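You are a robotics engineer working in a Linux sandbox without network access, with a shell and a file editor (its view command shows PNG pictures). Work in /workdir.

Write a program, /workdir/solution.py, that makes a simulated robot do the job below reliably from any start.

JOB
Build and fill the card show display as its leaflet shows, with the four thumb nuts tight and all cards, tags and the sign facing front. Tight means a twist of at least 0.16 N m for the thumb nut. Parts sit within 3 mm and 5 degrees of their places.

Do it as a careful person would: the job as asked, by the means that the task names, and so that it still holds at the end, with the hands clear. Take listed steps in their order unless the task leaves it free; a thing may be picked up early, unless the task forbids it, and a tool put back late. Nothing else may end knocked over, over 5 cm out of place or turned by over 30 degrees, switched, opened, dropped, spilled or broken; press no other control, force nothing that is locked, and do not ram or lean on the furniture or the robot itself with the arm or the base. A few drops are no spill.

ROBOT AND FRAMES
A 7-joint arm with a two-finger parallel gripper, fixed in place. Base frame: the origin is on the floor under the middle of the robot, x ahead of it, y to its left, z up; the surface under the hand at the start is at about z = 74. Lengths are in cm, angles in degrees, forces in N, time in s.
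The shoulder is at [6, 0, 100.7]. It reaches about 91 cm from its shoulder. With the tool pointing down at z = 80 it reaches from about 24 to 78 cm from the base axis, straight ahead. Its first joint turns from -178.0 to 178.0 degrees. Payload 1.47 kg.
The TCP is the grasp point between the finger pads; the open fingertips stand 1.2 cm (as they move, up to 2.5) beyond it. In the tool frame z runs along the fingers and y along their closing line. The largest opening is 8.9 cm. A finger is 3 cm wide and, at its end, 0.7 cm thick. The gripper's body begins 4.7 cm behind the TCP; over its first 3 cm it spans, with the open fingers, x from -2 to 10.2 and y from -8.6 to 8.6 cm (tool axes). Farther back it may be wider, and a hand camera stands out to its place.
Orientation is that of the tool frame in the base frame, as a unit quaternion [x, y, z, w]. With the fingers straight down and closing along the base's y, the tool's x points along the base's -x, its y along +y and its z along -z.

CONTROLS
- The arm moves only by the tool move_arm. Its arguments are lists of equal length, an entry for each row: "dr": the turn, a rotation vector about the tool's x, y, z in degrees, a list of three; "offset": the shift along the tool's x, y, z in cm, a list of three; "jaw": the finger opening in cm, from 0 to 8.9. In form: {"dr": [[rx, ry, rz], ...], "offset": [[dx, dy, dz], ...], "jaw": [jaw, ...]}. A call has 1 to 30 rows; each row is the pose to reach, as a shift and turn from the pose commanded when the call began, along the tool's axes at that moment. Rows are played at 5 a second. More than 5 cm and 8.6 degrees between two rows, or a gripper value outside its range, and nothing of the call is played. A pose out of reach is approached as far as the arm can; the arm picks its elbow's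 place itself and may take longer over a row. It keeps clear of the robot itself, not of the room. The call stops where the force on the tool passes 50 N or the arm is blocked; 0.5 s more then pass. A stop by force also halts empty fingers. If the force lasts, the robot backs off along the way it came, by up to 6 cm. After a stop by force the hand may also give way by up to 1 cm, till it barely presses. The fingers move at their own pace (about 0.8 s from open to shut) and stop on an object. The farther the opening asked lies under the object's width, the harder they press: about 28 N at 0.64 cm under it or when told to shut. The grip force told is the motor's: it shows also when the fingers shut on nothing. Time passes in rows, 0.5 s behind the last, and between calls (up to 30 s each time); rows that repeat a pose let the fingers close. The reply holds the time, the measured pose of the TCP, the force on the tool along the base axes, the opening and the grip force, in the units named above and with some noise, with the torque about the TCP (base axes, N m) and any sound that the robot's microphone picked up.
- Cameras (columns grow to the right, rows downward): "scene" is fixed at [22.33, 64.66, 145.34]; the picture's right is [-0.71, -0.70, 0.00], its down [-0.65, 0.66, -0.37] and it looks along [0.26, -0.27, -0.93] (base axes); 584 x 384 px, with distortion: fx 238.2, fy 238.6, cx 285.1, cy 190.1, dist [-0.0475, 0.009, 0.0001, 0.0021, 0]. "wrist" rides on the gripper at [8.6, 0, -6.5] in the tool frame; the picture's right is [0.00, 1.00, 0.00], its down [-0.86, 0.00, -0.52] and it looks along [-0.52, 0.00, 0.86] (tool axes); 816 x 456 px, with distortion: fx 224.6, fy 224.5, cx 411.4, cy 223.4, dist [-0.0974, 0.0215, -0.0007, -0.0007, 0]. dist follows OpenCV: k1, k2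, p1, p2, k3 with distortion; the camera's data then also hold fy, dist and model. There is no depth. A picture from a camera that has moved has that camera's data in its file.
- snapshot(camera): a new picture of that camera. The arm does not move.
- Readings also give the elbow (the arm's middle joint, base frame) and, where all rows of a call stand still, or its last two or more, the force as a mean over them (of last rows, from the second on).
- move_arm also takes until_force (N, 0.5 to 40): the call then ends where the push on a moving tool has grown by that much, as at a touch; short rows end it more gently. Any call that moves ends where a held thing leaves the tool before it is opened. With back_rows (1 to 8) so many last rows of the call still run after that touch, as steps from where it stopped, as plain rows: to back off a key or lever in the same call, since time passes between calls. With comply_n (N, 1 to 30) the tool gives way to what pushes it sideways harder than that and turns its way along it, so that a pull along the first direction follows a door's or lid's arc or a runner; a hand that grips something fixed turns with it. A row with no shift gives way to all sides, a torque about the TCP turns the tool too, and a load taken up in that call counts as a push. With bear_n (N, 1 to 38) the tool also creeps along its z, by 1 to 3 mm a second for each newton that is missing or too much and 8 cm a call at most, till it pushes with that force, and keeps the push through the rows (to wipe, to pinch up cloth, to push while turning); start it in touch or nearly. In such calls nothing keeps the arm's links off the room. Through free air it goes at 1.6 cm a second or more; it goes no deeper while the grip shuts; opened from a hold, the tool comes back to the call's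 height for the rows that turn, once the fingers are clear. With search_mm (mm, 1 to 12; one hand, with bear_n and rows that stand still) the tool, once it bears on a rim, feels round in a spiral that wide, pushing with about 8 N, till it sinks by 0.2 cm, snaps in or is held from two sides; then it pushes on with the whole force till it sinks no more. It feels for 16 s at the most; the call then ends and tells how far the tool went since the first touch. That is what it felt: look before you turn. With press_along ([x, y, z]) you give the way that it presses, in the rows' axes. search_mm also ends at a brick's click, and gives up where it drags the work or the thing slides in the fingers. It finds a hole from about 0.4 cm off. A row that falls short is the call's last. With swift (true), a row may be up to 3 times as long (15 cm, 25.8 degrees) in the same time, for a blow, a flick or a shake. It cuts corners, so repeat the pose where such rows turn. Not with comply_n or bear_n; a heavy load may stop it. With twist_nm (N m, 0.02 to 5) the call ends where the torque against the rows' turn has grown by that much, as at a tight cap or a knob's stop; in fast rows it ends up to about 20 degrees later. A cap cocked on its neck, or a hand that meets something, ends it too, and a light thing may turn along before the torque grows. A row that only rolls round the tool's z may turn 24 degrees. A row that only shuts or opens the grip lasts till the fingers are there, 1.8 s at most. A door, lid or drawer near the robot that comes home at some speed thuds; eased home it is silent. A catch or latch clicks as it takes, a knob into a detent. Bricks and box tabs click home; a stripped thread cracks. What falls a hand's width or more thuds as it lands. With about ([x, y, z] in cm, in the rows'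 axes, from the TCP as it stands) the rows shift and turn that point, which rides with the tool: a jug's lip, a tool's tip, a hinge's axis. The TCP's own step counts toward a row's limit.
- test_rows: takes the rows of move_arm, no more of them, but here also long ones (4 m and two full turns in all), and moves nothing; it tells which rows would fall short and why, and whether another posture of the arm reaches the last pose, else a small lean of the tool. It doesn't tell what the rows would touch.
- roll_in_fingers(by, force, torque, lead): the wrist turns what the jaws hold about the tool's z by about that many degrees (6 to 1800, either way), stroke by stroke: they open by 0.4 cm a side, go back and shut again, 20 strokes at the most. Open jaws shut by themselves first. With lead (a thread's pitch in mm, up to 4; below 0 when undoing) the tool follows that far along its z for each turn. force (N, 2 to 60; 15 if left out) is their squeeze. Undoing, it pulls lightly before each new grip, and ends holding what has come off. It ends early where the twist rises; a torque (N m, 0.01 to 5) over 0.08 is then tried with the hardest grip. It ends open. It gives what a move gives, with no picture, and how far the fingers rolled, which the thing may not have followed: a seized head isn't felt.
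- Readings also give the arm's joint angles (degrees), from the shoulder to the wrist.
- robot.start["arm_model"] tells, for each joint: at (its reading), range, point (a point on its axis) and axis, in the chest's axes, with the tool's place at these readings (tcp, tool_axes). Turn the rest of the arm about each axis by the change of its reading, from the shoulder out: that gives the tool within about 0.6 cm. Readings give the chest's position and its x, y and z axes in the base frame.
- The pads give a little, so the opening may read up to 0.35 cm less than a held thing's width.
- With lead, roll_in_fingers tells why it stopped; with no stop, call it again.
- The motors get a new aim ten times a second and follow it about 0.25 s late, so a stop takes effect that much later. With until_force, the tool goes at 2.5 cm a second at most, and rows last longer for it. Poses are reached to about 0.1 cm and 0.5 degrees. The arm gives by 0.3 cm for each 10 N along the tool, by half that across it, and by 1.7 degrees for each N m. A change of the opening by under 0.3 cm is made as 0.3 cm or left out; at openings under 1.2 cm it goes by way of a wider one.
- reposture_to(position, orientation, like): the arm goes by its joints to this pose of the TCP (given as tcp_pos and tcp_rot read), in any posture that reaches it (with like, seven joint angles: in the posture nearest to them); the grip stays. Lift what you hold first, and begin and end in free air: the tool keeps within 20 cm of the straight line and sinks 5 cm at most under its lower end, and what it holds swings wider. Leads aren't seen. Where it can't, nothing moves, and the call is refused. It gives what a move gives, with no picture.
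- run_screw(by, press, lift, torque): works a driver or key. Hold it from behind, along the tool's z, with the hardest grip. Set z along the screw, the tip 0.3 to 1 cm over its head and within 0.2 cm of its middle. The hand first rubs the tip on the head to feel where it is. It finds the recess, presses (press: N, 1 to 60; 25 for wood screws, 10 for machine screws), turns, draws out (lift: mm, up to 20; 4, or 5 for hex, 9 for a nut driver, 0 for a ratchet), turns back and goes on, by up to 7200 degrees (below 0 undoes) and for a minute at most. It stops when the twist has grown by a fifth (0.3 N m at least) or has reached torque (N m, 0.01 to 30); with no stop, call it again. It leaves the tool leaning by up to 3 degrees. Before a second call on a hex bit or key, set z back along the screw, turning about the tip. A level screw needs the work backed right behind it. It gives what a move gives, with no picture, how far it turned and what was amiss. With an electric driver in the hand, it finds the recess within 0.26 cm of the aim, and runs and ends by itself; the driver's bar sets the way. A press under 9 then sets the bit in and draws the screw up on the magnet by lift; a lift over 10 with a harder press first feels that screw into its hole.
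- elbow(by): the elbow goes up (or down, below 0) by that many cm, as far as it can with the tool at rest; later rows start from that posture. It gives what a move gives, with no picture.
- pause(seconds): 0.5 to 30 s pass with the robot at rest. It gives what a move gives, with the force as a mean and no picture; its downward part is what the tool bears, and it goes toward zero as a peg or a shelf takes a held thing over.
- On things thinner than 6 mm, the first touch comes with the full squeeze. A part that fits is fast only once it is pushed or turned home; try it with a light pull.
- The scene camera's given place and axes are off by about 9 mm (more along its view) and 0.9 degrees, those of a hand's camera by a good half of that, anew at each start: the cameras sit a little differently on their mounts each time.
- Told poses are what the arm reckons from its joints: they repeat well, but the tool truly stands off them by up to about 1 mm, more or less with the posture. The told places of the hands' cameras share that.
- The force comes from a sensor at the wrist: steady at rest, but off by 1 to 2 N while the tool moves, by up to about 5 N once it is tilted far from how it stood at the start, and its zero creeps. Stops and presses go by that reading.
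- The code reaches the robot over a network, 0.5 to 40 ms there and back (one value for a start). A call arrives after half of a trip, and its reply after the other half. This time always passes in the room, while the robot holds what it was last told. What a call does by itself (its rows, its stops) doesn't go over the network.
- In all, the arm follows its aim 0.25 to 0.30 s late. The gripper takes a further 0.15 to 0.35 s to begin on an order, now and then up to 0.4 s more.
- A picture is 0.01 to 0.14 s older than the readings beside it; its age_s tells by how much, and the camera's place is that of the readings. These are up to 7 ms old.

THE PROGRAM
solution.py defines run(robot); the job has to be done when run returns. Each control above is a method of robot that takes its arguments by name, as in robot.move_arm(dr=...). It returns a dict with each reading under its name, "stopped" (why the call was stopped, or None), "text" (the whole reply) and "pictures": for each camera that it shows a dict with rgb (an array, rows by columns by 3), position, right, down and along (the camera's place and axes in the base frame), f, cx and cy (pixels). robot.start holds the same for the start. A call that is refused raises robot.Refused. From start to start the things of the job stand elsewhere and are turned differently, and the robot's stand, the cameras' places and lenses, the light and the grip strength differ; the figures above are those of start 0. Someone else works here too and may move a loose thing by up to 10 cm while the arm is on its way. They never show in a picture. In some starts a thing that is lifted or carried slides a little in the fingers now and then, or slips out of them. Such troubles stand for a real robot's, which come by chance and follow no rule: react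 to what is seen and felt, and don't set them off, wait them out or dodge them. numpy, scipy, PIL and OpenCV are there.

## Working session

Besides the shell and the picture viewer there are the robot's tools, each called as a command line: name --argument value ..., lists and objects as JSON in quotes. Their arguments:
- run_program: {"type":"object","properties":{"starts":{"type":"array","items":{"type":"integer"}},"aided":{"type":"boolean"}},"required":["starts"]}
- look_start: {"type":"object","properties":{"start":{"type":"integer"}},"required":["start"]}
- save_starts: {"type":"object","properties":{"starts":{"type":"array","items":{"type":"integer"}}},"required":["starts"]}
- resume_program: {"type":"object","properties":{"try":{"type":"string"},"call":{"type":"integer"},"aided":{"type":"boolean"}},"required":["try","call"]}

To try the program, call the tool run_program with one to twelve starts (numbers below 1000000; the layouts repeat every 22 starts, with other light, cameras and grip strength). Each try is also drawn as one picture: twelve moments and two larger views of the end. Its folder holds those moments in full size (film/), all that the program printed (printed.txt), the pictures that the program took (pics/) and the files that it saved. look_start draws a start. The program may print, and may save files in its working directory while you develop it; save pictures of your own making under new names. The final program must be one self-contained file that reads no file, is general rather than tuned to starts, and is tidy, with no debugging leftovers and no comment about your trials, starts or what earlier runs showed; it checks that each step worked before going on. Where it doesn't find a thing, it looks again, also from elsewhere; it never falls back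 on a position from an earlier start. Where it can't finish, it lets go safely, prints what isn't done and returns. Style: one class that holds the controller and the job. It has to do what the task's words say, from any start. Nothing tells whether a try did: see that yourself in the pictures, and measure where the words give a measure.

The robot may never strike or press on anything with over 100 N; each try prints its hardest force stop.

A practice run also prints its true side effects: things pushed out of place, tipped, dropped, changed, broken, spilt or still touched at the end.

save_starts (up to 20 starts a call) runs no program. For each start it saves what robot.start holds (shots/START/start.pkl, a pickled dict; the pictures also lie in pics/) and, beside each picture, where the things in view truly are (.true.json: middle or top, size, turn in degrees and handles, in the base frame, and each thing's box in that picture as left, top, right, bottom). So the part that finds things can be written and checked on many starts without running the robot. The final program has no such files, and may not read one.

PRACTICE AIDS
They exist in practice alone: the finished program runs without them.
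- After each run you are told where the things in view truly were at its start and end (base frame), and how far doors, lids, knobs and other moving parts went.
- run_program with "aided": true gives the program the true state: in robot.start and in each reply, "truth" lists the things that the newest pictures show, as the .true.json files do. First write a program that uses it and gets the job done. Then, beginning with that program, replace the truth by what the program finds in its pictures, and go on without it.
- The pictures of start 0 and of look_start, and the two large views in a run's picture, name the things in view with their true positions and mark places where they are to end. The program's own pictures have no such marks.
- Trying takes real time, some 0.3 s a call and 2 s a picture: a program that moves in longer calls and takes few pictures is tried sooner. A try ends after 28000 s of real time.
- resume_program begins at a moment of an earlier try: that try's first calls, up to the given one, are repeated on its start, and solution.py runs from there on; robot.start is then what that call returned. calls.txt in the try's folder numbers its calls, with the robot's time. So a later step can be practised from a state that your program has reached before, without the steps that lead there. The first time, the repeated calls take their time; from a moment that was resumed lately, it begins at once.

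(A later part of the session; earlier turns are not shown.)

```bash
cd /workdir; wc -l src/*.py; cat src/10_head.py src/20_shapes.py
```

```text
  159 src/10_head.py
  195 src/20_shapes.py
  232 src/30_motion.py
  235 src/40_vision.py
  230 src/50_find.py
   88 src/55_lost.py
  491 src/60_hand.py
 1630 total
"""Builds and fills the card show display as its leaflet shows.

Lengths are in cm, angles in degrees, poses are 4 x 4 matrices. Every part is a small model of
edges and boxes. Its origin is the middle of its foot, x runs along it, z is up, and its front
faces -y. The models are fitted to pictures of the hand camera, both where the parts stand and
while they are held, so each part is aimed at its seat from what one picture shows of the two.
"""
import itertools
from types import SimpleNamespace

import cv2
import numpy as np
from numpy.linalg import inv, norm
from scipy import fft
from scipy.optimize import linear_sum_assignment
from scipy.spatial.transform import Rotation

X, Y, Z = np.eye(3)

OPEN = 8.9
TABLE = 74.0
SURVEY_HEIGHT = 110.0
ARM_SPAN = 64.0
TRAY_TOP = 0.9
LEAFLET_LEAN = 28.5
PLINTH_TOP = 2.2
RIM_ASIDE = {"side": 0.8, "nut": 0.55, "card": 0.7, "tag": 0.7, "sign": 0.7}
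NUT_START = 0.5
NUT_TWIST = 0.22
FLAT = ("card", "tag", "sign")
PLAY = 0.12
LEAN_LIMIT = {"card": 2.1, "tag": 3.8, "sign": 3.8}
GRIP_HEIGHT = {"tag": 1.7, "sign": 1.5}
ENTRY = {"side": 1.4, "rail": 3.2, "nut": 1.0, "card": 1.6, "tag": 1.0, "sign": 1.0}
TAPS = sorted(itertools.product(0.12 * np.arange(5, -6, -1), (0.0, 0.1, -0.1, 0.2, -0.2)),
              key=lambda tap: np.hypot(tap[0] / 0.15, tap[1] / 0.1))
LYING = {"nut": (0.0, 48.0, 90.0, 180.0), "rail": (0.0, 0.0, 90.0, -90.0, 180.0)}
HOLDER_DEPTH = {"side": 1.2, "card": 1.6, "tag": 1.2, "sign": 1.2}

SIZES = {
    "plinth": (30.0, 20.0, 2.2), "side": (9.0, 1.2, 7.6), "rail": (28.4, 2.8, 2.2),
    "nut": (2.5, 2.5, 1.5), "card": (8.0, 0.6, 13.6), "tag": (3.4, 0.3, 4.2),
    "sign": (11.0, 0.3, 3.0),
}
FINGER_EDGES = (
    ((1.4, 0.25, -0.03), (1.4, 0.85, -0.03), (0, 0, 1)),
    ((-1.1, 0.0, -0.15), (1.0, 0.0, -0.17), (0, -1, 0)),
    ((-1.42, 0.0, -0.4), (-1.42, 0.0, -3.4), (0, -1, 0)),
    ((1.4, 0.84, -0.2), (1.4, 0.84, -1.5), (0, 1, 0)),
    ((1.4, 0.94, -2.0), (1.4, 0.95, -3.8), (0, 1, 0)),
)
STATIONS = ("plinth", "card tray", "kit tray")
STUDS = ((-3.0, 3.6), (3.0, 7.6))
STUD_LENGTH = 3.2
STUD_SPAN = 12.8
CARD_HOLDERS = [(-6.2, -11.5 + 4.6 * i) for i in range(6)]
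TAG_HOLDERS = [(5.8, -11.5 + 6.0 * i) for i in range(3)]
SIGN_HOLDER = (5.6, 8.5)
SIDE_HOLDERS = [(-2.0, -7.0), (-2.0, 7.0)]
COLOURS = {
    "red card": (190, 35, 40), "blue card": (35, 65, 160), "yellow card": (210, 185, 35),
    "green card": (40, 130, 60), "purple card": (105, 45, 150), "orange card": (210, 105, 35),
    "teal tag": (50, 165, 150), "pink tag": (225, 115, 165), "white tag": (200, 200, 195),
}

# The leaflet's steps: the part, its kind, what carries it, and its x and y there.
STEPS = (
    ("left side", "side", "plinth", -STUD_SPAN, 4.2),
    ("right side", "side", "plinth", STUD_SPAN, 4.2),
    ("lower rail", "rail", "plinth", 0.0, 1.2),
    ("lower left nut", "nut", "lower rail", -STUD_SPAN, 0.0),
    ("lower right nut", "nut", "lower rail", STUD_SPAN, 0.0),
    ("upper rail", "rail", "plinth", 0.0, 7.2),
    ("upper left nut", "nut", "upper rail", -STUD_SPAN, 0.0),
    ("upper right nut", "nut", "upper rail", STUD_SPAN, 0.0),
    ("white tag", "tag", "plinth", 0.0, -4.5),
    ("pink tag", "tag", "lower rail", 0.0, 0.0),
    ("teal tag", "tag", "upper rail", 0.0, 0.0),
    ("sign", "sign", "plinth", 0.0, -8.2),
    ("blue card", "card", "plinth", 6.5, -4.5),
    ("red card", "card", "plinth", -6.5, -4.5),
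    ("green card", "card", "lower rail", 6.5, 0.0),
    ("yellow card", "card", "lower rail", -6.5, 0.0),
    ("orange card", "card", "upper rail", 6.5, 0.0),
    ("purple card", "card", "upper rail", -6.5, 0.0),
)


class DisplayBuilder:
    """The controller and the job. A step that can't go on raises RuntimeError."""

    def __init__(self, robot):
        self.robot = robot
        self.now = robot.start
        self.jaw = OPEN
        self.table = TABLE
        self.shapes = self.make_shapes()
        self.things = []
        self.named = {}
        self.held = None
        self.lost = None
        self.grip = None
        self.mount_error = np.eye(4)
        self.dice = np.random.default_rng(1)
        self.read_arm(robot.start)
        self.aim = self.tool()
        self.view = self.make_view(robot.start["pictures"]["wrist"])
        self.mount = inv(self.tool()) @ self.view.told

    # ------------------------------------------------------------------ poses

    @staticmethod
    def pose(x=0.0, y=0.0, z=0.0, yaw=0.0, pitch=0.0, roll=0.0):
        matrix = np.eye(4)
        matrix[:3, :3] = Rotation.from_euler("ZYX", [yaw, pitch, roll], degrees=True).as_matrix()
        matrix[:3, 3] = x, y, z
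        return matrix

    @staticmethod
    def twists(steps):
        """Poses for rows of a shift and a rotation vector."""
        steps = np.asarray(steps, float)
        matrices = np.tile(np.eye(4), steps.shape[:-1] + (1, 1))
        matrices[..., :3, :3] = Rotation.from_rotvec(steps[..., 3:], degrees=True).as_matrix()
        matrices[..., :3, 3] = steps[..., :3]
        return matrices

    @staticmethod
    def between(start, goal):
        """The shift and the rotation vector from one pose to another, in the first one's axes."""
        step = inv(start) @ goal
        return np.r_[step[:3, 3], Rotation.from_matrix(step[:3, :3]).as_rotvec(degrees=True)]

    @staticmethod
    def carry(pose, points):
        return points @ pose[:3, :3].T + pose[:3, 3]

    @staticmethod
    def shifted(pose, shift):
        moved = pose.copy()
        moved[:3, 3] += shift
        return moved

    @staticmethod
    def wrap(angle):
        return (angle + 180.0) % 360.0 - 180.0

    @staticmethod
    def yaw_of(pose):
        return np.degrees(np.arctan2(pose[1, 0], pose[0, 0]))

    def hand(self, point, heading, tilt=0.0):
        """A tool pose that points down, the camera facing heading; tilt lifts the camera."""
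        return self.pose(*point, heading, tilt) @ self.pose(pitch=180.0)

    @staticmethod
    def heading_of(tool):
        return np.degrees(np.arctan2(-tool[0, 1], tool[1, 1]))

    # ------------------------------------------------------------------ models
    # An edge sample is a row of: point, direction, the normals of its two faces, the widths of
    # these faces, and 1 where the first face is known to be the brighter side.

    @staticmethod
    def line(start, end, first, second, widths, bright=0.0):
        start, end = np.array(start, float), np.array(end, float)
        length = norm(end - start)
        count = int(np.clip(length / 0.3, 1, 8 + length))
        along = 0.5 + ((np.arange(count) + 0.5) / count - 0.5) * max(0.3, 1.0 - 0.2 / length)
        rest = np.r_[(end - start) / length, first, second, widths, bright]
        return np.c_[start + along[:, None] * (end - start), np.tile(rest, (count, 1))]

    def box_edges(self, low, high):
        corners, size, axes = np.array([low, high], float), np.subtract(high, low), np.eye(3)
        edges = []
        for along, a, b in itertools.product(range(3), (0, 1), (0, 1)):
            i, j = (along + 1) % 3, (along + 2) % 3
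            ends = corners.copy()
            ends[:, i], ends[:, j] = corners[a, i], corners[b, j]
            edges.append(self.line(*ends, axes[i] * (2 * a - 1), axes[j] * (2 * b - 1),
                                   (size[j], size[i])))
        return np.vstack(edges)

    def slot_edges(self, x, y, z, length, width):
        middle, edges = np.array([x, y, z]), []
        for along, across in ((length * X / 2, width * Y / 2), (width * Y / 2, length * X / 2)):
            for side in (across, -across):
                edges.append(self.line(middle + side - along, middle + side + along, Z,
                                       -side / norm(side), (9.0, 9.0), 1.0))
        return np.vstack(edges)

    @staticmethod
    def ring_edges(x, z, radius, count, up=1.0, hole=False):
        angles = np.linspace(0.0, 2 * np.pi, count, endpoint=False)
        out = np.c_[np.cos(angles), np.sin(angles), np.zeros(count)]
        return np.c_[out * radius + [x, 0.0, z], np.cross(Z, out), np.tile(up * Z, (count, 1)),
                     -out if hole else out,
                     np.tile([9.0, 9.0, 1.0] if hole else [radius, 1.0, 0.0], (count, 1))]

    def side_edges(self):
        outline = [(-4.5, 0.0), (-4.5, 3.6), (1.5, 3.6), (1.5, 7.6), (4.5, 7.6), (4.5, 0.0)]
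        corners = np.array([(x, 0.0, z) for x, z in outline])
        runs = np.roll(corners, -1, axis=0) - corners
        lengths = norm(runs, axis=1)
        normals = np.cross(runs, Y) / lengths[:, None]
        edges = []
        for i, corner in enumerate(corners):
            for face in (Y, -Y):
                edges.append(self.line(corner + 0.6 * face, corner + runs[i] + 0.6 * face,
                                       normals[i], face, (1.2, 3.0)))
            if i != 2:
                edges.append(self.line(corner - 0.6 * Y, corner + 0.6 * Y, normals[i],
                                       normals[i - 1], (lengths[i], lengths[i - 1])))
        return np.vstack(edges)

    def make_shapes(self):
        """Each kind's edges, solid boxes and round posts (x, y, z, height, radius)."""
        def block(size, x=0.0, y=0.0, z=0.0):
            return (x - size[0] / 2, y - size[1] / 2, z), (x + size[0] / 2, y + size[1] / 2, z + size[2])

        def shape(boxes, more=(), posts=(), outline=None):
            edges = [self.box_edges(*box) for box in boxes] if outline is None else [outline]
            return SimpleNamespace(edges=np.vstack(edges + list(more)), posts=np.reshape(posts, (-1, 5)),
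                                   boxes=np.array(boxes, float))

        def row(y):
            return [self.slot_edges(x, y, 2.2, length, width)
                    for x, length, width in ((-6.5, 8.14, 0.74), (0.0, 3.54, 0.42), (6.5, 8.14, 0.74))]

        shapes = {kind: shape([block(SIZES[kind])]) for kind in ("card", "tag", "sign")}
        shapes["plinth"] = shape(
            [block(SIZES["plinth"])],
            row(-4.5) + [self.slot_edges(0.0, -8.2, 2.2, 11.14, 0.42)]
            + [self.slot_edges(x, 4.2, 2.2, 1.3, 9.1) for x in (-STUD_SPAN, STUD_SPAN)])
        shapes["rail"] = shape(
            [block(SIZES["rail"])],
            row(0.0) + [self.ring_edges(x, 2.2, 0.37, 12, hole=True) for x in (-STUD_SPAN, STUD_SPAN)])
        shapes["side"] = shape(
            [block((9.0, 1.2, 3.6)), block((3.0, 1.2, 7.6), 3.0)]
            + [block((0.5, 0.5, STUD_LENGTH), x, z=z) for x, z in STUDS],
            posts=[(x, 0.0, z, STUD_LENGTH, 0.29) for x, z in STUDS], outline=self.side_edges())
        shapes["nut"] = shape(
            [block((1.8, 1.8, 1.0), z=0.5), block((1.15, 1.15, 0.5))],
            [self.ring_edges(0.0, 0.5, 1.25, 28, -1.0), self.ring_edges(0.0, 0.0, 0.8, 20, -1.0),
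             self.ring_edges(0.0, 1.5, 0.3, 14, hole=True), self.ring_edges(0.0, 0.0, 0.3, 14, -1.0, True)],
            posts=[(0.0, 0.0, 0.5, 1.0, 1.25), (0.0, 0.0, 0.0, 0.5, 0.8)],
            outline=self.ring_edges(0.0, 1.5, 1.25, 28))
        board = block((24.0, 30.0, TRAY_TOP))
        shapes["kit tray"] = shape(
            [board] + [block((2.8, 10.6, 1.2), x, y, TRAY_TOP) for x, y in SIDE_HOLDERS])
        shapes["card tray"] = shape(
            [board, block((10.0, 27.0, 1.6), -6.2, 0.0, TRAY_TOP),
             block((12.4, 1.9, 1.2), *SIGN_HOLDER, TRAY_TOP)]
            + [block((5.0, 1.9, 1.2), x, y, TRAY_TOP) for x, y in TAG_HOLDERS],
            [self.slot_edges(x, y, TRAY_TOP + 1.6, 8.2, 0.8) for x, y in CARD_HOLDERS])
        shapes["leaflet"] = shape([block((42.4, 0.1, 30.0))])
        return shapes

    @staticmethod
    def fingertip(opening):
        """How far the fingertips stand beyond the TCP; the fingers swing on 5.5 cm links."""
        return np.sqrt(5.5 ** 2 - (opening / 2 - 0.9) ** 2) - 3.0

    def hand_boxes(self, opening):
        """The fingers, their links, the body, the wrist and, last, the camera, in the tool's axes."""
        tip, half = self.fingertip(opening), opening / 2
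        boxes = []
        for wide, thick, back, front in ((1.5, 0.85, tip - 1.9, tip), (1.5, 1.15, tip - 3.9, tip - 1.7),
                                         (1.9, 2.0, tip - 5.6, tip - 3.8), (1.9, 3.2, -5.0, tip - 5.2),
                                         (1.5, min(5.1, 8.6 - half), -7.7, -3.7)):
            boxes.append(((-wide, half, back), (wide, half + thick, front)))
            boxes.append(((-wide, -half - thick, back), (wide, -half, front)))
        return np.array(boxes + [((-2.0, -4.0, -7.0), (4.0, 4.0, -4.7)),
                                 ((-3.9, -5.6, -15.0), (3.9, 5.6, -6.9)),
                                 ((-4.8, -4.8, -29.0), (4.8, 4.8, -15.0)),
                                 ((4.0, -2.8, -11.0), (10.6, 2.8, -4.7))])

    def fingers(self, view):
        """The outline of the open fingers, as a thing; they are darker than what lies behind."""
        origin, edges = np.array([0.0, view.opening / 2, self.fingertip(view.opening)]), []
        for (start, end, outward), side in itertools.product(FINGER_EDGES, ((1, 1, 1), (1, -1, 1))):
            edges.append(self.line((origin + start) * side, (origin + end) * side, X,
                                   np.multiply(outward, side), (9.0, 9.0), -1.0))
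        shape = SimpleNamespace(edges=np.vstack(edges), posts=[], boxes=None)
        return SimpleNamespace(shape=shape, pose=view.tool)

    def new_thing(self, kind, pose, name=None):
        return SimpleNamespace(kind=kind, shape=self.shapes[kind], pose=pose, name=name,
                               carrier=None, members=(), slots=[], loose=False)

    def probe(self, thing):
        """A stand-in for a thing, to try poses with."""
        return SimpleNamespace(**{**vars(thing), "members": (thing, *thing.members)})

    def carried(self, thing):
        """All that a thing carries, directly or not."""
        parts = [t for t in self.standing() if t.carrier is thing]
        return parts + [other for part in parts for other in self.carried(part)]

    def group(self, thing, parts):
        """A thing and some parts that stand square on it, as one rigid thing."""
        whole, edges, boxes, posts = self.new_thing(thing.kind, thing.pose), [], [], []
        whole.members = [thing] + parts
        for member in whole.members:
            pose, shape = inv(thing.pose) @ member.pose, member.shape
            turned = (shape.edges[:, 3:12].reshape(-1, 3, 3) @ pose[:3, :3].T).reshape(-1, 9)
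            edges.append(np.c_[self.carry(pose, shape.edges[:, :3]), turned, shape.edges[:, 12:]])
            boxes.append(np.sort(self.carry(pose, shape.boxes), axis=1))
            posts.append(np.c_[self.carry(pose, shape.posts[:, :3]), shape.posts[:, 3:]])
        whole.shape = SimpleNamespace(edges=np.vstack(edges), boxes=np.vstack(boxes), posts=np.vstack(posts))
        return whole

    def relocate(self, thing, pose):
        """Gives a thing a new pose; what it carries goes along."""
        for part in self.carried(thing):
            part.pose = pose @ inv(thing.pose) @ part.pose
        thing.pose = pose

    def add_thing(self, thing, name=None):
        self.things.append(thing)
        if name:
            thing.name = name
            self.named[name] = thing
        return thing

    def standing(self, *but):
        """The things that are neither in the hand nor lost."""
        return [t for t in self.things if all(t is not other for other in (self.held, self.lost, *but))]

    def solids(self, placed):
        """Middles, axes and half sizes of the boxes of some (boxes, pose) pairs."""
        middles = np.vstack([self.carry(pose, boxes.mean(1)) for boxes, pose in placed])
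        axes = np.vstack([np.tile(pose[:3, :3], (len(boxes), 1, 1)) for boxes, pose in placed])
        halves = np.vstack([(boxes[:, 1] - boxes[:, 0]) / 2 for boxes, _ in placed])
        return middles, axes, halves

    def clearance(self, tools, opening, load=None, but=()):
        """The least gap between the hand with its load (boxes, grip) and the known things."""
        slab = np.array([((-150.0, -150.0, -9.0), (150.0, 150.0, 0.0))])
        world = [(t.shape.boxes, t.pose) for t in self.standing(*but)]
        middle, axes, half = self.solids(world + [(slab, self.pose(z=self.table))])
        own = self.solids([(self.hand_boxes(opening), np.eye(4))] + ([load] if load else []))
        gaps = []
        for tool in tools:
            own_axes = tool[:3, :3] @ own[1]
            apart = middle[None] - self.carry(tool, own[0])[:, None]
            cosines = np.abs(np.einsum("aki,bkj->abij", own_axes, axes))
            first = (np.abs(np.einsum("aki,abk->abi", own_axes, apart)) - own[2][:, None]
                     - np.einsum("abij,bj->abi", cosines, half))
            second = (np.abs(np.einsum("bkj,abk->abj", axes, apart)) - half[None]
                      - np.einsum("abij,ai->abj", cosines, own[2]))
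            gaps.append(np.maximum(first.max(2), second.max(2)).min())
        return np.array(gaps)
```

```bash
cd /workdir; cat src/30_motion.py src/40_vision.py
```

```text
    # ------------------------------------------------------------------ the arm

    def read_arm(self, start):
        model, chest = start["arm_model"], np.eye(4)
        chest[:3, :3], chest[:3, 3] = np.transpose(start["chest axes"]), start["chest position"]
        self.rest_angles = np.array(model["at"], float)
        self.joint_points = self.carry(chest, np.array(model["point"], float))
        self.joint_axes = np.array(model["axis"], float) @ chest[:3, :3].T
        self.joint_axes /= norm(self.joint_axes, axis=1)[:, None]
        tool = self.pose(*model["tcp"])
        tool[:3, :3] = Rotation.from_matrix(np.transpose(model["tool_axes"])).as_matrix()
        self.rest_tool = chest @ tool
        self.shoulder = self.joint_points[1]
        wrist = self.carry(inv(self.rest_tool), self.joint_points[5])
        self.wrist_back, self.wrist_aside = -wrist[2], norm(wrist[:2])

    def forward(self, angles):
        """The tool's pose at these joint angles, and its change per radian of each joint."""
        turns = Rotation.from_rotvec(self.joint_axes * (angles - self.rest_angles)[:, None],
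                                     degrees=True).as_matrix()
        chain, points, axes = np.eye(4), [], []
        for turn, point, axis in zip(turns, self.joint_points, self.joint_axes):
            points.append(self.carry(chain, point))
            axes.append(chain[:3, :3] @ axis)
            link = np.eye(4)
            link[:3, :3], link[:3, 3] = turn, point - turn @ point
            chain = chain @ link
        tool, axes = chain @ self.rest_tool, np.array(axes)
        return tool, np.vstack([np.cross(axes, tool[:3, 3] - np.array(points)).T, 30.0 * axes.T])

    def posture(self, tool):
        """Joint angles for a tool pose with the elbow up, or None."""
        if self.stretch(tool) > ARM_SPAN:
            return None
        angles = np.array([self.bearing(tool), 12.0, 0.0, 105.0, 0.0, 80.0, self.wrist_roll(tool)])
        ease = np.array([1.0, 1.0, 0.05, 1.0, 1.0, 1.0, 1.0])
        for _ in range(60):
            reached, slopes = self.forward(angles)
            turn = Rotation.from_matrix(tool[:3, :3] @ reached[:3, :3].T).as_rotvec()
            miss = np.r_[tool[:3, 3] - reached[:3, 3], 30.0 * turn]
            if norm(miss) < 0.05:
                return self.wrap(angles)
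            slopes = slopes * ease
            step = np.degrees(ease * (slopes.T @ np.linalg.solve(slopes @ slopes.T + np.eye(6), miss)))
            angles = angles + step * min(1.0, 15.0 / np.abs(step).max())
            angles[3] = np.clip(angles[3], 30.0, 175.0)
        return None

    def stretch(self, tool):
        """How far the wrist is from the shoulder at a tool pose."""
        x, y, z = (self.shoulder - tool[:3, 3]) @ tool[:3, :3]
        return np.hypot(np.hypot(x, y) - self.wrist_aside, z + self.wrist_back)

    def bearing(self, pose):
        x, y = pose[:2, 3] - self.shoulder[:2]
        return np.degrees(np.arctan2(y, x))

    def distance(self, pose):
        return norm(pose[:2, 3] - self.shoulder[:2])

    def around(self, bearing, distance, height):
        angle = np.radians(bearing)
        return np.r_[self.shoulder[:2] + distance * np.array([np.cos(angle), np.sin(angle)]), height]

    def wrist_roll(self, tool):
        """About what the last joint reads at a tool pose; it is 0 with the camera facing in."""
        return self.wrap(self.bearing(tool) - self.heading_of(tool) - 180.0)

    def within_reach(self, tool, span=ARM_SPAN - 0.5):
        """The pose, drawn in toward the robot as far as the arm needs."""
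        inward = -(self.around(self.bearing(tool), 1.0, 0.0) - self.around(0.0, 0.0, 0.0))
        while self.stretch(tool) > span and self.distance(tool) > 25.0:
            tool = self.shifted(tool, 0.25 * inward)
        return tool

    # ------------------------------------------------------------------ motion

    def tool(self):
        pose = self.pose(*self.now["tcp_pos"])
        pose[:3, :3] = Rotation.from_quat(self.now["tcp_rot"]).as_matrix()
        return pose

    def opening(self):
        return self.now["gripper_width"]

    def call(self, control, **arguments):
        try:
            reply = getattr(self.robot, control)(**arguments)
        except self.robot.Refused as refusal:
            raise RuntimeError(f"{control} was refused: {refusal}") from refusal
        if "tcp_pos" in reply:
            self.now = reply
        if control not in ("move_arm", "pause", "snapshot"):
            self.aim = self.tool()
        return reply

    def rows(self, steps, **options):
        """Plays rows of a shift and a turn; tells whether something stopped them.

        The joints stick a little, so the commanded pose (aim) is reckoned from the rows and only
        drawn part of the way toward each reading.
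        """
        steps = np.asarray(steps, float)
        reply = self.call("move_arm", offset=steps[:, :3].tolist(), dr=steps[:, 3:].tolist(),
                          jaw=[float(self.jaw)] * len(steps), **options)
        self.aim = self.aim @ self.twists(steps[-1])
        lag = self.between(self.aim, self.tool())
        lost = reply["stopped"] or norm(lag[:3]) > 0.25 or norm(lag[3:]) > 1.0
        self.aim = self.aim @ self.twists(lag * (1.0 if lost else 0.35))
        if self.held is not None and (self.opening() < SIZES[self.held.kind][1] / 2
                                      or "left the tool" in (reply["stopped"] or "")):
            self.held.pose, self.lost, self.held = self.tool() @ self.grip, self.held, None
            raise RuntimeError("it slipped out of the fingers")
        return bool(reply["stopped"])

    def follow(self, way, **options):
        """Moves through closely spaced poses; tells whether something stopped the arm."""
        way = list(way) + [way[-1]]
        while way:
            start, steps = self.aim, []
            while way and len(steps) < 30:
                step = self.between(start, way[0])
                last = steps[-1] if steps else np.zeros(6)
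                if steps and norm(step[3:]) > 150.0:
                    break
                excess = max(norm((step - last)[:3]) / 4.5, norm((step - last)[3:]) / 8.2)
                if excess > 1.0:
                    step = last + (step - last) / np.ceil(excess)
                else:
                    way.pop(0)
                steps.append(step)
            if self.rows(steps, **options):
                return True
            if way and norm(self.between(self.tool(), start @ self.twists(steps[-1]))[:3]) > 5.0:
                return True
        return False

    def straight(self, start, goal, pace=2.0):
        step = self.between(start, goal)
        count = int(np.ceil(max(norm(step[:3]) / pace, norm(step[3:]) / 6.0, 1.0)))
        return list(start @ self.twists(np.outer(np.arange(1, count + 1) / count, step)))

    def move(self, goal, pace=2.0, **options):
        return self.follow(self.straight(self.aim, goal, pace), **options)

    def home_in(self, goal, shift=0.07, turn=0.35):
        """Moves a short way through free air, till the tool reads close to its goal."""
        for _ in range(4):
            miss = self.between(self.tool(), goal)
            if norm(miss[:3]) < shift and norm(miss[3:]) < turn:
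                return
            if self.move(goal):
                raise RuntimeError("the hand met something")
        if norm(self.between(self.tool(), goal)[:3]) > 0.4:
            raise RuntimeError("the arm doesn't reach its goal")

    def slide(self, shift, pace, **options):
        return self.move(self.shifted(self.aim, shift), pace, **options)

    def set_jaw(self, opening):
        self.jaw = opening
        self.rows(np.zeros((2, 6)))

    def load(self):
        return None if self.held is None else (self.held.shape.boxes, self.grip)

    def arc(self, start, goal, turn):
        """Poses round the robot from start to goal while the heading changes by turn."""
        ends = np.array([[self.bearing(p), self.distance(p), p[2, 3]] for p in (start, goal)])
        heading = self.heading_of(start)
        lean = self.pose(yaw=-heading) @ self.shifted(start, -start[:3, 3])
        last_lean = self.pose(yaw=-heading - turn) @ self.shifted(goal, -goal[:3, 3])
        tip = self.between(lean, last_lean)
        length = norm((ends[1] - ends[0]) * [np.radians(ends[:, 1].max()), 1.0, 1.0])
        count = int(np.ceil(max(length / 3.0, (abs(turn) + norm(tip)) / 7.0, 1.0)))
        return [self.pose(*self.around(*(ends[0] + part * (ends[1] - ends[0]))), heading + part * turn)
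                @ lean @ self.twists(part * tip) for part in np.arange(1, count + 1) / count]

    def route(self, goal):
        """The simplest way to goal that keeps the hand and its load clear of the known things."""
        start, angles = self.aim, self.posture(goal)
        if angles is None:
            raise RuntimeError("a place is out of reach")
        rolls = [joint + self.wrap(self.wrist_roll(tool) - joint)
                 for tool, joint in ((start, self.now["joint angles"][6]), (goal, angles[6]))]
        turn = self.bearing(goal) - self.bearing(start) - (rolls[1] - rolls[0])
        opening = max(self.jaw, self.opening())
        end_gaps = self.clearance([start, goal], opening, self.load())
        options = itertools.product((0.0, 4.0, 9.0, 14.0, 20.0, 26.0), *[(0.0, 7.0, -7.0, 14.0, -14.0)] * 2)
        best = None
        for rise, *asides in sorted(options, key=lambda o: o[0] + 1.5 * (abs(o[1]) + abs(o[2]))):
            height = max(start[2, 3], goal[2, 3]) + rise
            if height > 122.0 and rise:
                continue
            first, last = [self.shifted(tool, aside * self.pose(yaw=self.heading_of(tool))[:3, 0])
                           for tool, aside in zip((start, goal), asides)]
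            stops = [start, first] + [self.shifted(p, (height - p[2, 3]) * Z) for p in (first, last)]
            stops = [start] + [self.within_reach(p, ARM_SPAN) for p in stops[1:] + [last]] + [goal]
            way = []
            for leg, (a, b) in enumerate(zip(stops, stops[1:])):
                if leg == 2:
                    way += self.arc(a, b, turn)
                elif norm(a - b) > 0.01:
                    way += self.straight(a, b, 2.5) + [b] * (leg < 2)
            way = [self.within_reach(p, ARM_SPAN) for p in way]
            points = np.array([p[:3, 3] for p in way])
            wanted = np.minimum.reduce([np.full(len(way), 2.0)] + [
                gap - 0.15 + 0.1 * norm(points - tool[:3, 3], axis=1)
                for gap, tool in zip(end_gaps, (start, goal))])
            gaps = self.clearance(way, opening, self.load())
            lack = (wanted - gaps).max()
            if lack <= 0.0:
                return way
            if gaps.min() > min(0.5, end_gaps.min() - 0.15) and (best is None or lack < best[0]):
                best = lack, way
        if best is None:
            raise RuntimeError("no free way to the next place")
        return best[1]

    def travel(self, goal):
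        if self.follow(self.route(goal)):
            raise RuntimeError("the arm was stopped on its way")
        self.home_in(goal, 0.25, 1.0)

    def unwind(self, bearing):
        """Puts the arm in its plain elbow-up posture, high above the table."""
        start = self.tool()
        self.move(self.within_reach(self.shifted(start, max(0.0, SURVEY_HEIGHT - start[2, 3]) * Z)), 3.0)
        goal = self.hand(self.around(bearing, 50.0, SURVEY_HEIGHT), bearing + 180.0, 20.0)
        self.call("reposture_to", position=goal[:3, 3].tolist(), like=self.posture(goal).tolist(),
                  orientation=Rotation.from_matrix(goal[:3, :3]).as_quat().tolist())

    # ------------------------------------------------------------------ pictures

    def look(self):
        """A picture of the hand camera, taken at rest."""
        self.call("pause", seconds=0.5)
        return self.make_view(self.call("snapshot", camera="wrist")["pictures"]["wrist"])

    def make_view(self, picture):
        told = self.pose(*picture["position"])
        told[:3, :3] = Rotation.from_matrix(
            np.transpose([picture[axis] for axis in ("right", "down", "along")])).as_matrix()
        image = cv2.GaussianBlur(np.asarray(picture["rgb"], np.float32), (0, 0), 0.6)
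        grain = np.median(norm(image[1:, ::4] - image[:-1, ::4], axis=2))
        return SimpleNamespace(
            told=told, image=image, faint=max(4.0, 2.2 * grain), edge_maps={},
            focal=np.array([picture["f"], picture.get("fy", picture["f"])]),
            middle=np.array([picture["cx"], picture["cy"]]) - 0.5, dist=picture.get("dist", np.zeros(5)),
            tool=self.tool(), opening=self.opening(), held=self.held, grip=self.grip)

    def camera(self, view):
        return view.told @ self.mount_error

    def project(self, view, points):
        """Pixels of points; those beside or behind the camera land far outside the picture."""
        local = self.carry(inv(self.camera(view)), points)
        depth = np.maximum(local[..., 2], 1e-6)
        x, y = local[..., 0] / depth, local[..., 1] / depth
        k1, k2, p1, p2, k3 = view.dist
        r2 = np.minimum(x * x + y * y, 5.0)
        scale = 1.0 + r2 * (k1 + r2 * (k2 + r2 * k3))
        bent = np.stack([x * scale + 2 * p1 * x * y + p2 * (r2 + 2 * x * x),
                         y * scale + p1 * (r2 + 2 * y * y) + 2 * p2 * x * y], -1)
        return np.where((r2 < 5.0)[..., None], bent * view.focal + view.middle, -1e4)

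    @staticmethod
    def sample(image, pixels):
        pixels = np.asarray(pixels, np.float32)
        return cv2.remap(image, pixels[..., 0], pixels[..., 1], cv2.INTER_LINEAR)

    def hidden(self, view, points, thing):
        """Which points the hand, the thing itself or other known things hide."""
        placed = [(self.hand_boxes(view.opening)[:-1], view.tool), (thing.shape.boxes, thing.pose)]
        placed += [(t.shape.boxes, view.tool @ view.grip if t is view.held else t.pose)
                   for t in self.things if all(t is not own for own in (thing, self.lost, *thing.members))]
        middle, axes, half = self.solids(placed)
        half = half - 0.03
        half[:len(placed[0][0])] += [0.15, 0.06, 0.15]
        eye = np.einsum("bki,bk->bi", axes, self.camera(view)[:3, 3] - middle)[:, None]
        rays = (points[None] - middle[:, None]) @ axes - eye
        rays[np.abs(rays) < 1e-9] = 1e-9
        near, far = (-half[:, None] - eye) / rays, (half[:, None] - eye) / rays
        enter, leave = np.minimum(near, far).max(2), np.maximum(near, far).min(2)
        return ((enter < leave) & (enter < 1.0) & (enter > 0.0)).any(0)

    def seen_edges(self, thing, view):
        """A thing's edge samples that a view shows: points, pixels, normals and bright sides."""
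        eye = self.carry(inv(thing.pose), self.camera(view)[:3, 3])
        edges = [thing.shape.edges]
        for *foot, height, radius in thing.shape.posts:
            toward = (eye - foot) * [1.0, 1.0, 0.0]
            span = max(norm(toward), 1.01 * radius)
            toward, cosine = toward / span, radius / span
            for side in (1.0, -1.0):
                rim = foot + radius * (cosine * toward
                                       + side * np.sqrt(1 - cosine ** 2) * np.cross(Z, toward))
                edges.append(self.line(rim, rim + height * Z, toward, -toward, (9.0, 9.0)))
        edges = np.vstack(edges)
        sight = eye - edges[:, :3]
        span = norm(sight, axis=1)
        facing = np.c_[(sight * edges[:, 6:9]).sum(1), (sight * edges[:, 9:12]).sum(1)] / span[:, None]
        thin = (facing * edges[:, 12:14]).min(1) * view.focal[0] / span < 2.5
        endwise = np.abs((sight * edges[:, 3:6]).sum(1)) / span > 0.985
        edges = edges[(facing.max(1) > 0.02) & ~((facing.min(1) > 0.0) & thin) & ~endwise]
        points = self.carry(thing.pose, edges[:, :3])
        pixels = self.project(view, points)
        keep = ((pixels > 4.0) & (pixels < np.array(view.image.shape[1::-1]) - 5.0)).all(1)
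        if thing.shape.boxes is not None:
            keep[keep] = ~self.hidden(view, points[keep], thing)
        edges, points, pixels = edges[keep], points[keep], pixels[keep]
        along = self.project(view, points + 0.01 * edges[:, 3:6] @ thing.pose[:3, :3].T) - pixels
        normals = along[:, ::-1] * [-1.0, 1.0] / np.maximum(norm(along, axis=1), 1e-9)[:, None]
        outward = self.project(view, points + 0.01 * edges[:, 9:12] @ thing.pose[:3, :3].T) - pixels
        return points, pixels, normals, -np.sign((outward * normals).sum(1)) * edges[:, 14]

    def nearest_edges(self, view, pixels, normals, bright, radius):
        """How far along each normal the picture has an edge, and that edge's contrast."""
        steps = np.arange(-radius - 1.0, radius + 1.01, 0.25)
        lines = pixels[:, None] + steps[None, :, None] * normals[:, None]
        along = (normals[:, ::-1] * [-1.0, 1.0])[:, None]
        profiles = sum(self.sample(view.image, lines + k * along) for k in (-1.0, 0.0, 1.0)) / 3.0
        slopes, steps = profiles[:, 4:] - profiles[:, :-4], steps[2:-2]
        contrast = norm(slopes, axis=2) * (slopes.sum(2) * bright[:, None] >= 0.0)
        inner = contrast[:, 1:-1]
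        peaks = inner * ((inner >= contrast[:, 2:]) & (inner > contrast[:, :-2]))
        best = (np.sqrt(peaks) * np.exp(-0.85 * (steps[1:-1] / radius) ** 2)).argmax(1)
        index = np.arange(len(best))
        before, peak, after = (contrast[index, best + k] for k in range(3))
        nudge = np.clip(0.5 * (before - after) / np.minimum(before - 2 * peak + after, -1e-6), -0.5, 0.5)
        return steps[best + 1] + 0.25 * nudge, peaks[index, best]

    @staticmethod
    def edge_field(image, faint, blur):
        """Edge strength (at most 1) and doubled edge direction, as two channels."""
        gx, gy = (cv2.Sobel(image, cv2.CV_32F, *order, scale=0.125) for order in ((1, 0), (0, 1)))
        xx, yy, xy = (cv2.GaussianBlur(product.sum(2), (0, 0), 0.7) for product in (gx * gx, gy * gy, gx * gy))
        field = np.dstack([xx - yy, 2 * xy]) / (xx + yy + (1.5 * faint) ** 2)[..., None]
        return cv2.GaussianBlur(field.astype(np.float32), (0, 0), blur)

    # ------------------------------------------------------------------ fitting

    def sweep(self, thing, views, reach, count, about=None, blur=1.0):
        """Moves a thing to the best pose on a grid of shifts and turns of the frame about."""
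        about = thing.pose if about is None else about
        grid = [np.linspace(-r, r, n) if r else [0.0] for r, n in zip(reach, count)]
        steps = np.stack(np.meshgrid(*grid, indexing="ij"), -1).reshape(-1, 6)
        moves = about @ self.twists(steps) @ inv(about)
        score, total = np.zeros(len(moves)), 1
        for view in views:
            points, _, normals, _ = self.seen_edges(thing, view)
            skip = 1 + len(points) // 150
            points, normals = points[::skip], normals[::skip]
            if blur not in view.edge_maps:
                view.edge_maps[blur] = self.edge_field(view.image, view.faint, blur)
            doubled = np.c_[normals[:, 0] ** 2 - normals[:, 1] ** 2, 2 * normals.prod(1)]
            total += len(points)
            for first in range(0, len(moves) * bool(len(points)), 2000):
                part = moves[first:first + 2000]
                moved = points @ part[:, :3, :3].transpose(0, 2, 1) + part[:, None, :3, 3]
                found = self.sample(view.edge_maps[blur], self.project(view, moved))
                score[first:first + 2000] += (found * doubled).sum((1, 2))
        score = score / total - 0.01 * norm(steps / np.maximum(reach, 1e-6), axis=1)
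        thing.pose = moves[score.argmax()] @ thing.pose

    def fit(self, thing, views, spread, about=None, radii=(2.5, 1.5, 1.5), calibrate=False):
        """Fits a thing's pose to its edges; spread is how far it may be off in the frame about.

        With calibrate, the camera's place on its mount is fitted along, at last to the fingers too.
        """
        about = thing.pose.copy() if about is None else about
        spread = np.r_[spread, [0.5] * 3 * calibrate, [0.3] * 3 * calibrate]
        first_pose, first_error, state = thing.pose, self.mount_error, np.zeros(len(spread))
        for radius in radii:
            slopes, misses, weights = [np.zeros((0, len(state)))], [[]], [[]]
            subjects = [(thing, view) for view in views]
            subjects += [(self.fingers(view), view) for view in views if calibrate and radius < 4.5]
            for subject, view in subjects:
                points, pixels, normals, bright = self.seen_edges(subject, view)
                if not len(points):
                    continue
                offsets, contrast = self.nearest_edges(view, pixels, normals, bright, radius)
                pull = np.stack([((self.project(view, points + 0.01 * axis) - pixels) * normals).sum(1)
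                                 for axis in (X, Y, Z)], 1) / 0.01
                columns = []
                for frame, sign in [(about, subject is thing)] + [(self.camera(view), -1.0)] * calibrate:
                    local, arm = sign * pull @ frame[:3, :3], self.carry(inv(frame), points)
                    columns += [local, np.radians(np.cross(arm, local))]
                slopes.append(np.hstack(columns))
                misses.append(offsets)
                weights.append((contrast > view.faint) * np.minimum(1.0, contrast / 25.0)
                               / (0.6 if subject is thing else 0.3) ** 2)
            slopes, misses, weights = np.vstack(slopes), np.hstack(misses), np.hstack(weights)
            step = np.zeros(len(state))
            for softness in (0.6, 0.35, 0.25):
                trust = weights / (1.0 + ((misses - slopes @ step) / (softness * radius)) ** 2)
                step = np.linalg.solve(slopes.T @ (slopes * trust[:, None]) + np.diag(spread ** -2.0),
                                       slopes.T @ (trust * misses) - state / spread ** 2)
            state += step
            thing.pose = about @ self.twists(state[:6]) @ inv(about) @ first_pose
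            if calibrate:
                self.mount_error = first_error @ self.twists(state[6:])
        return self.support(thing, views)

    def support(self, thing, views, crosswise=False):
        """The share of a thing's visible edges that the pictures bear out.

        With crosswise, only the edges count that fix the thing along its length.
        """
        if crosswise:
            edges, thing = thing.shape.edges, self.probe(thing)
            thing.shape = SimpleNamespace(**{**vars(thing.shape), "edges": edges[np.abs(edges[:, 3]) < 0.7]})
        found, total = 0.0, 0
        for view in views:
            points, pixels, normals, bright = self.seen_edges(thing, view)
            if len(points):
                offsets, contrast = self.nearest_edges(view, pixels, normals, bright, 1.5)
                _, other = self.nearest_edges(view, pixels, normals[:, ::-1] * [-1.0, 1.0], 0.0 * bright, 0.5)
                found += ((np.abs(offsets) < 0.8) & (contrast > np.maximum(view.faint, 1.5 * other))).sum()
                total += len(points)
        return found / max(total, 5 if crosswise else 20)

    def spots(self, shape, foot, views, middle, radius, turns, cell, count):
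        """The likeliest poses of a shape that stands at height foot, from its tops' edges."""
        level = shape.edges[np.abs(shape.edges[:, 5]) < 0.1]
        tops = {top: level[np.abs(level[:, 2] - top) < 0.01]
                for top in (shape.boxes[0, 1, 2], shape.boxes[:, 1, 2].max())}
        tops = {top: edges for top, edges in tops.items() if len(edges)}
        size = fft.next_fast_len(int(2 * (radius + norm(level[:, :2], axis=1).max()) / cell) + 2)
        ticks = (np.arange(2 * size) - size - 0.5) * cell / 2
        spectra = {}
        for (number, view), top in itertools.product(enumerate(views), tops):
            pixels = self.project(view, np.stack(np.broadcast_arrays(
                middle[0] + ticks[None], middle[1] + ticks[:, None], foot + top), -1))
            inside = self.sample(np.ones(view.image.shape[:2], np.float32), pixels) > 0.99
            field = self.edge_field(self.sample(view.image, pixels), view.faint, 1.2)
            field *= cv2.erode(inside.astype(np.uint8), np.ones((9, 9), np.uint8))[..., None]
            field = cv2.resize(field, (size, size), interpolation=cv2.INTER_AREA)
            spectra[number, top] = fft.fft2(field[..., 0] + 1j * field[..., 1])
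        best, best_turn = np.full((size, size), -1.0), np.zeros((size, size))
        for turn in turns:
            turned, templates = self.pose(yaw=turn)[:2, :2].T, {}
            for top, edges in tops.items():
                cells = np.rint(edges[:, :2] @ turned / cell).astype(int) % size
                template = np.zeros((size, size), np.complex64)
                np.add.at(template, (cells[:, 1], cells[:, 0]), -((edges[:, 3:5] @ turned) @ [1, 1j]) ** 2)
                templates[top] = np.conj(fft.fft2(template))
            for number in range(len(views)):
                score = fft.ifft2(sum(spectra[number, top] * templates[top] for top in tops)).real
                best_turn[score > best] = turn
                best = np.maximum(best, score)
        ticks = (np.arange(size) - size / 2) * cell
        best[np.hypot(ticks[None], ticks[:, None]) > radius] = -1.0
        poses = []
        for _ in range(count):
            row, column = np.unravel_index(best.argmax(), best.shape)
            poses.append(self.pose(middle[0] + ticks[column], middle[1] + ticks[row], foot,
                                   best_turn[row, column]))
            best[np.hypot(ticks[None] - ticks[column], ticks[:, None] - ticks[row]) < 5 * cell] = -1.0
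        return poses

    def settle(self, thing, views, slack=0.6, turn=3.0):
        """Refits an upright thing that is within slack and turn of where it is thought to be."""
        count = 2 * int(np.ceil(slack / 0.15)) + 1
        self.sweep(thing, views, (slack, slack, 0, 0, 0, turn), (count, count, 1, 1, 1, 2 * int(turn) + 1))
        return self.fit(thing, views, (0.3, 0.3, 0.04, 0.1, 0.1, 2.0))
```

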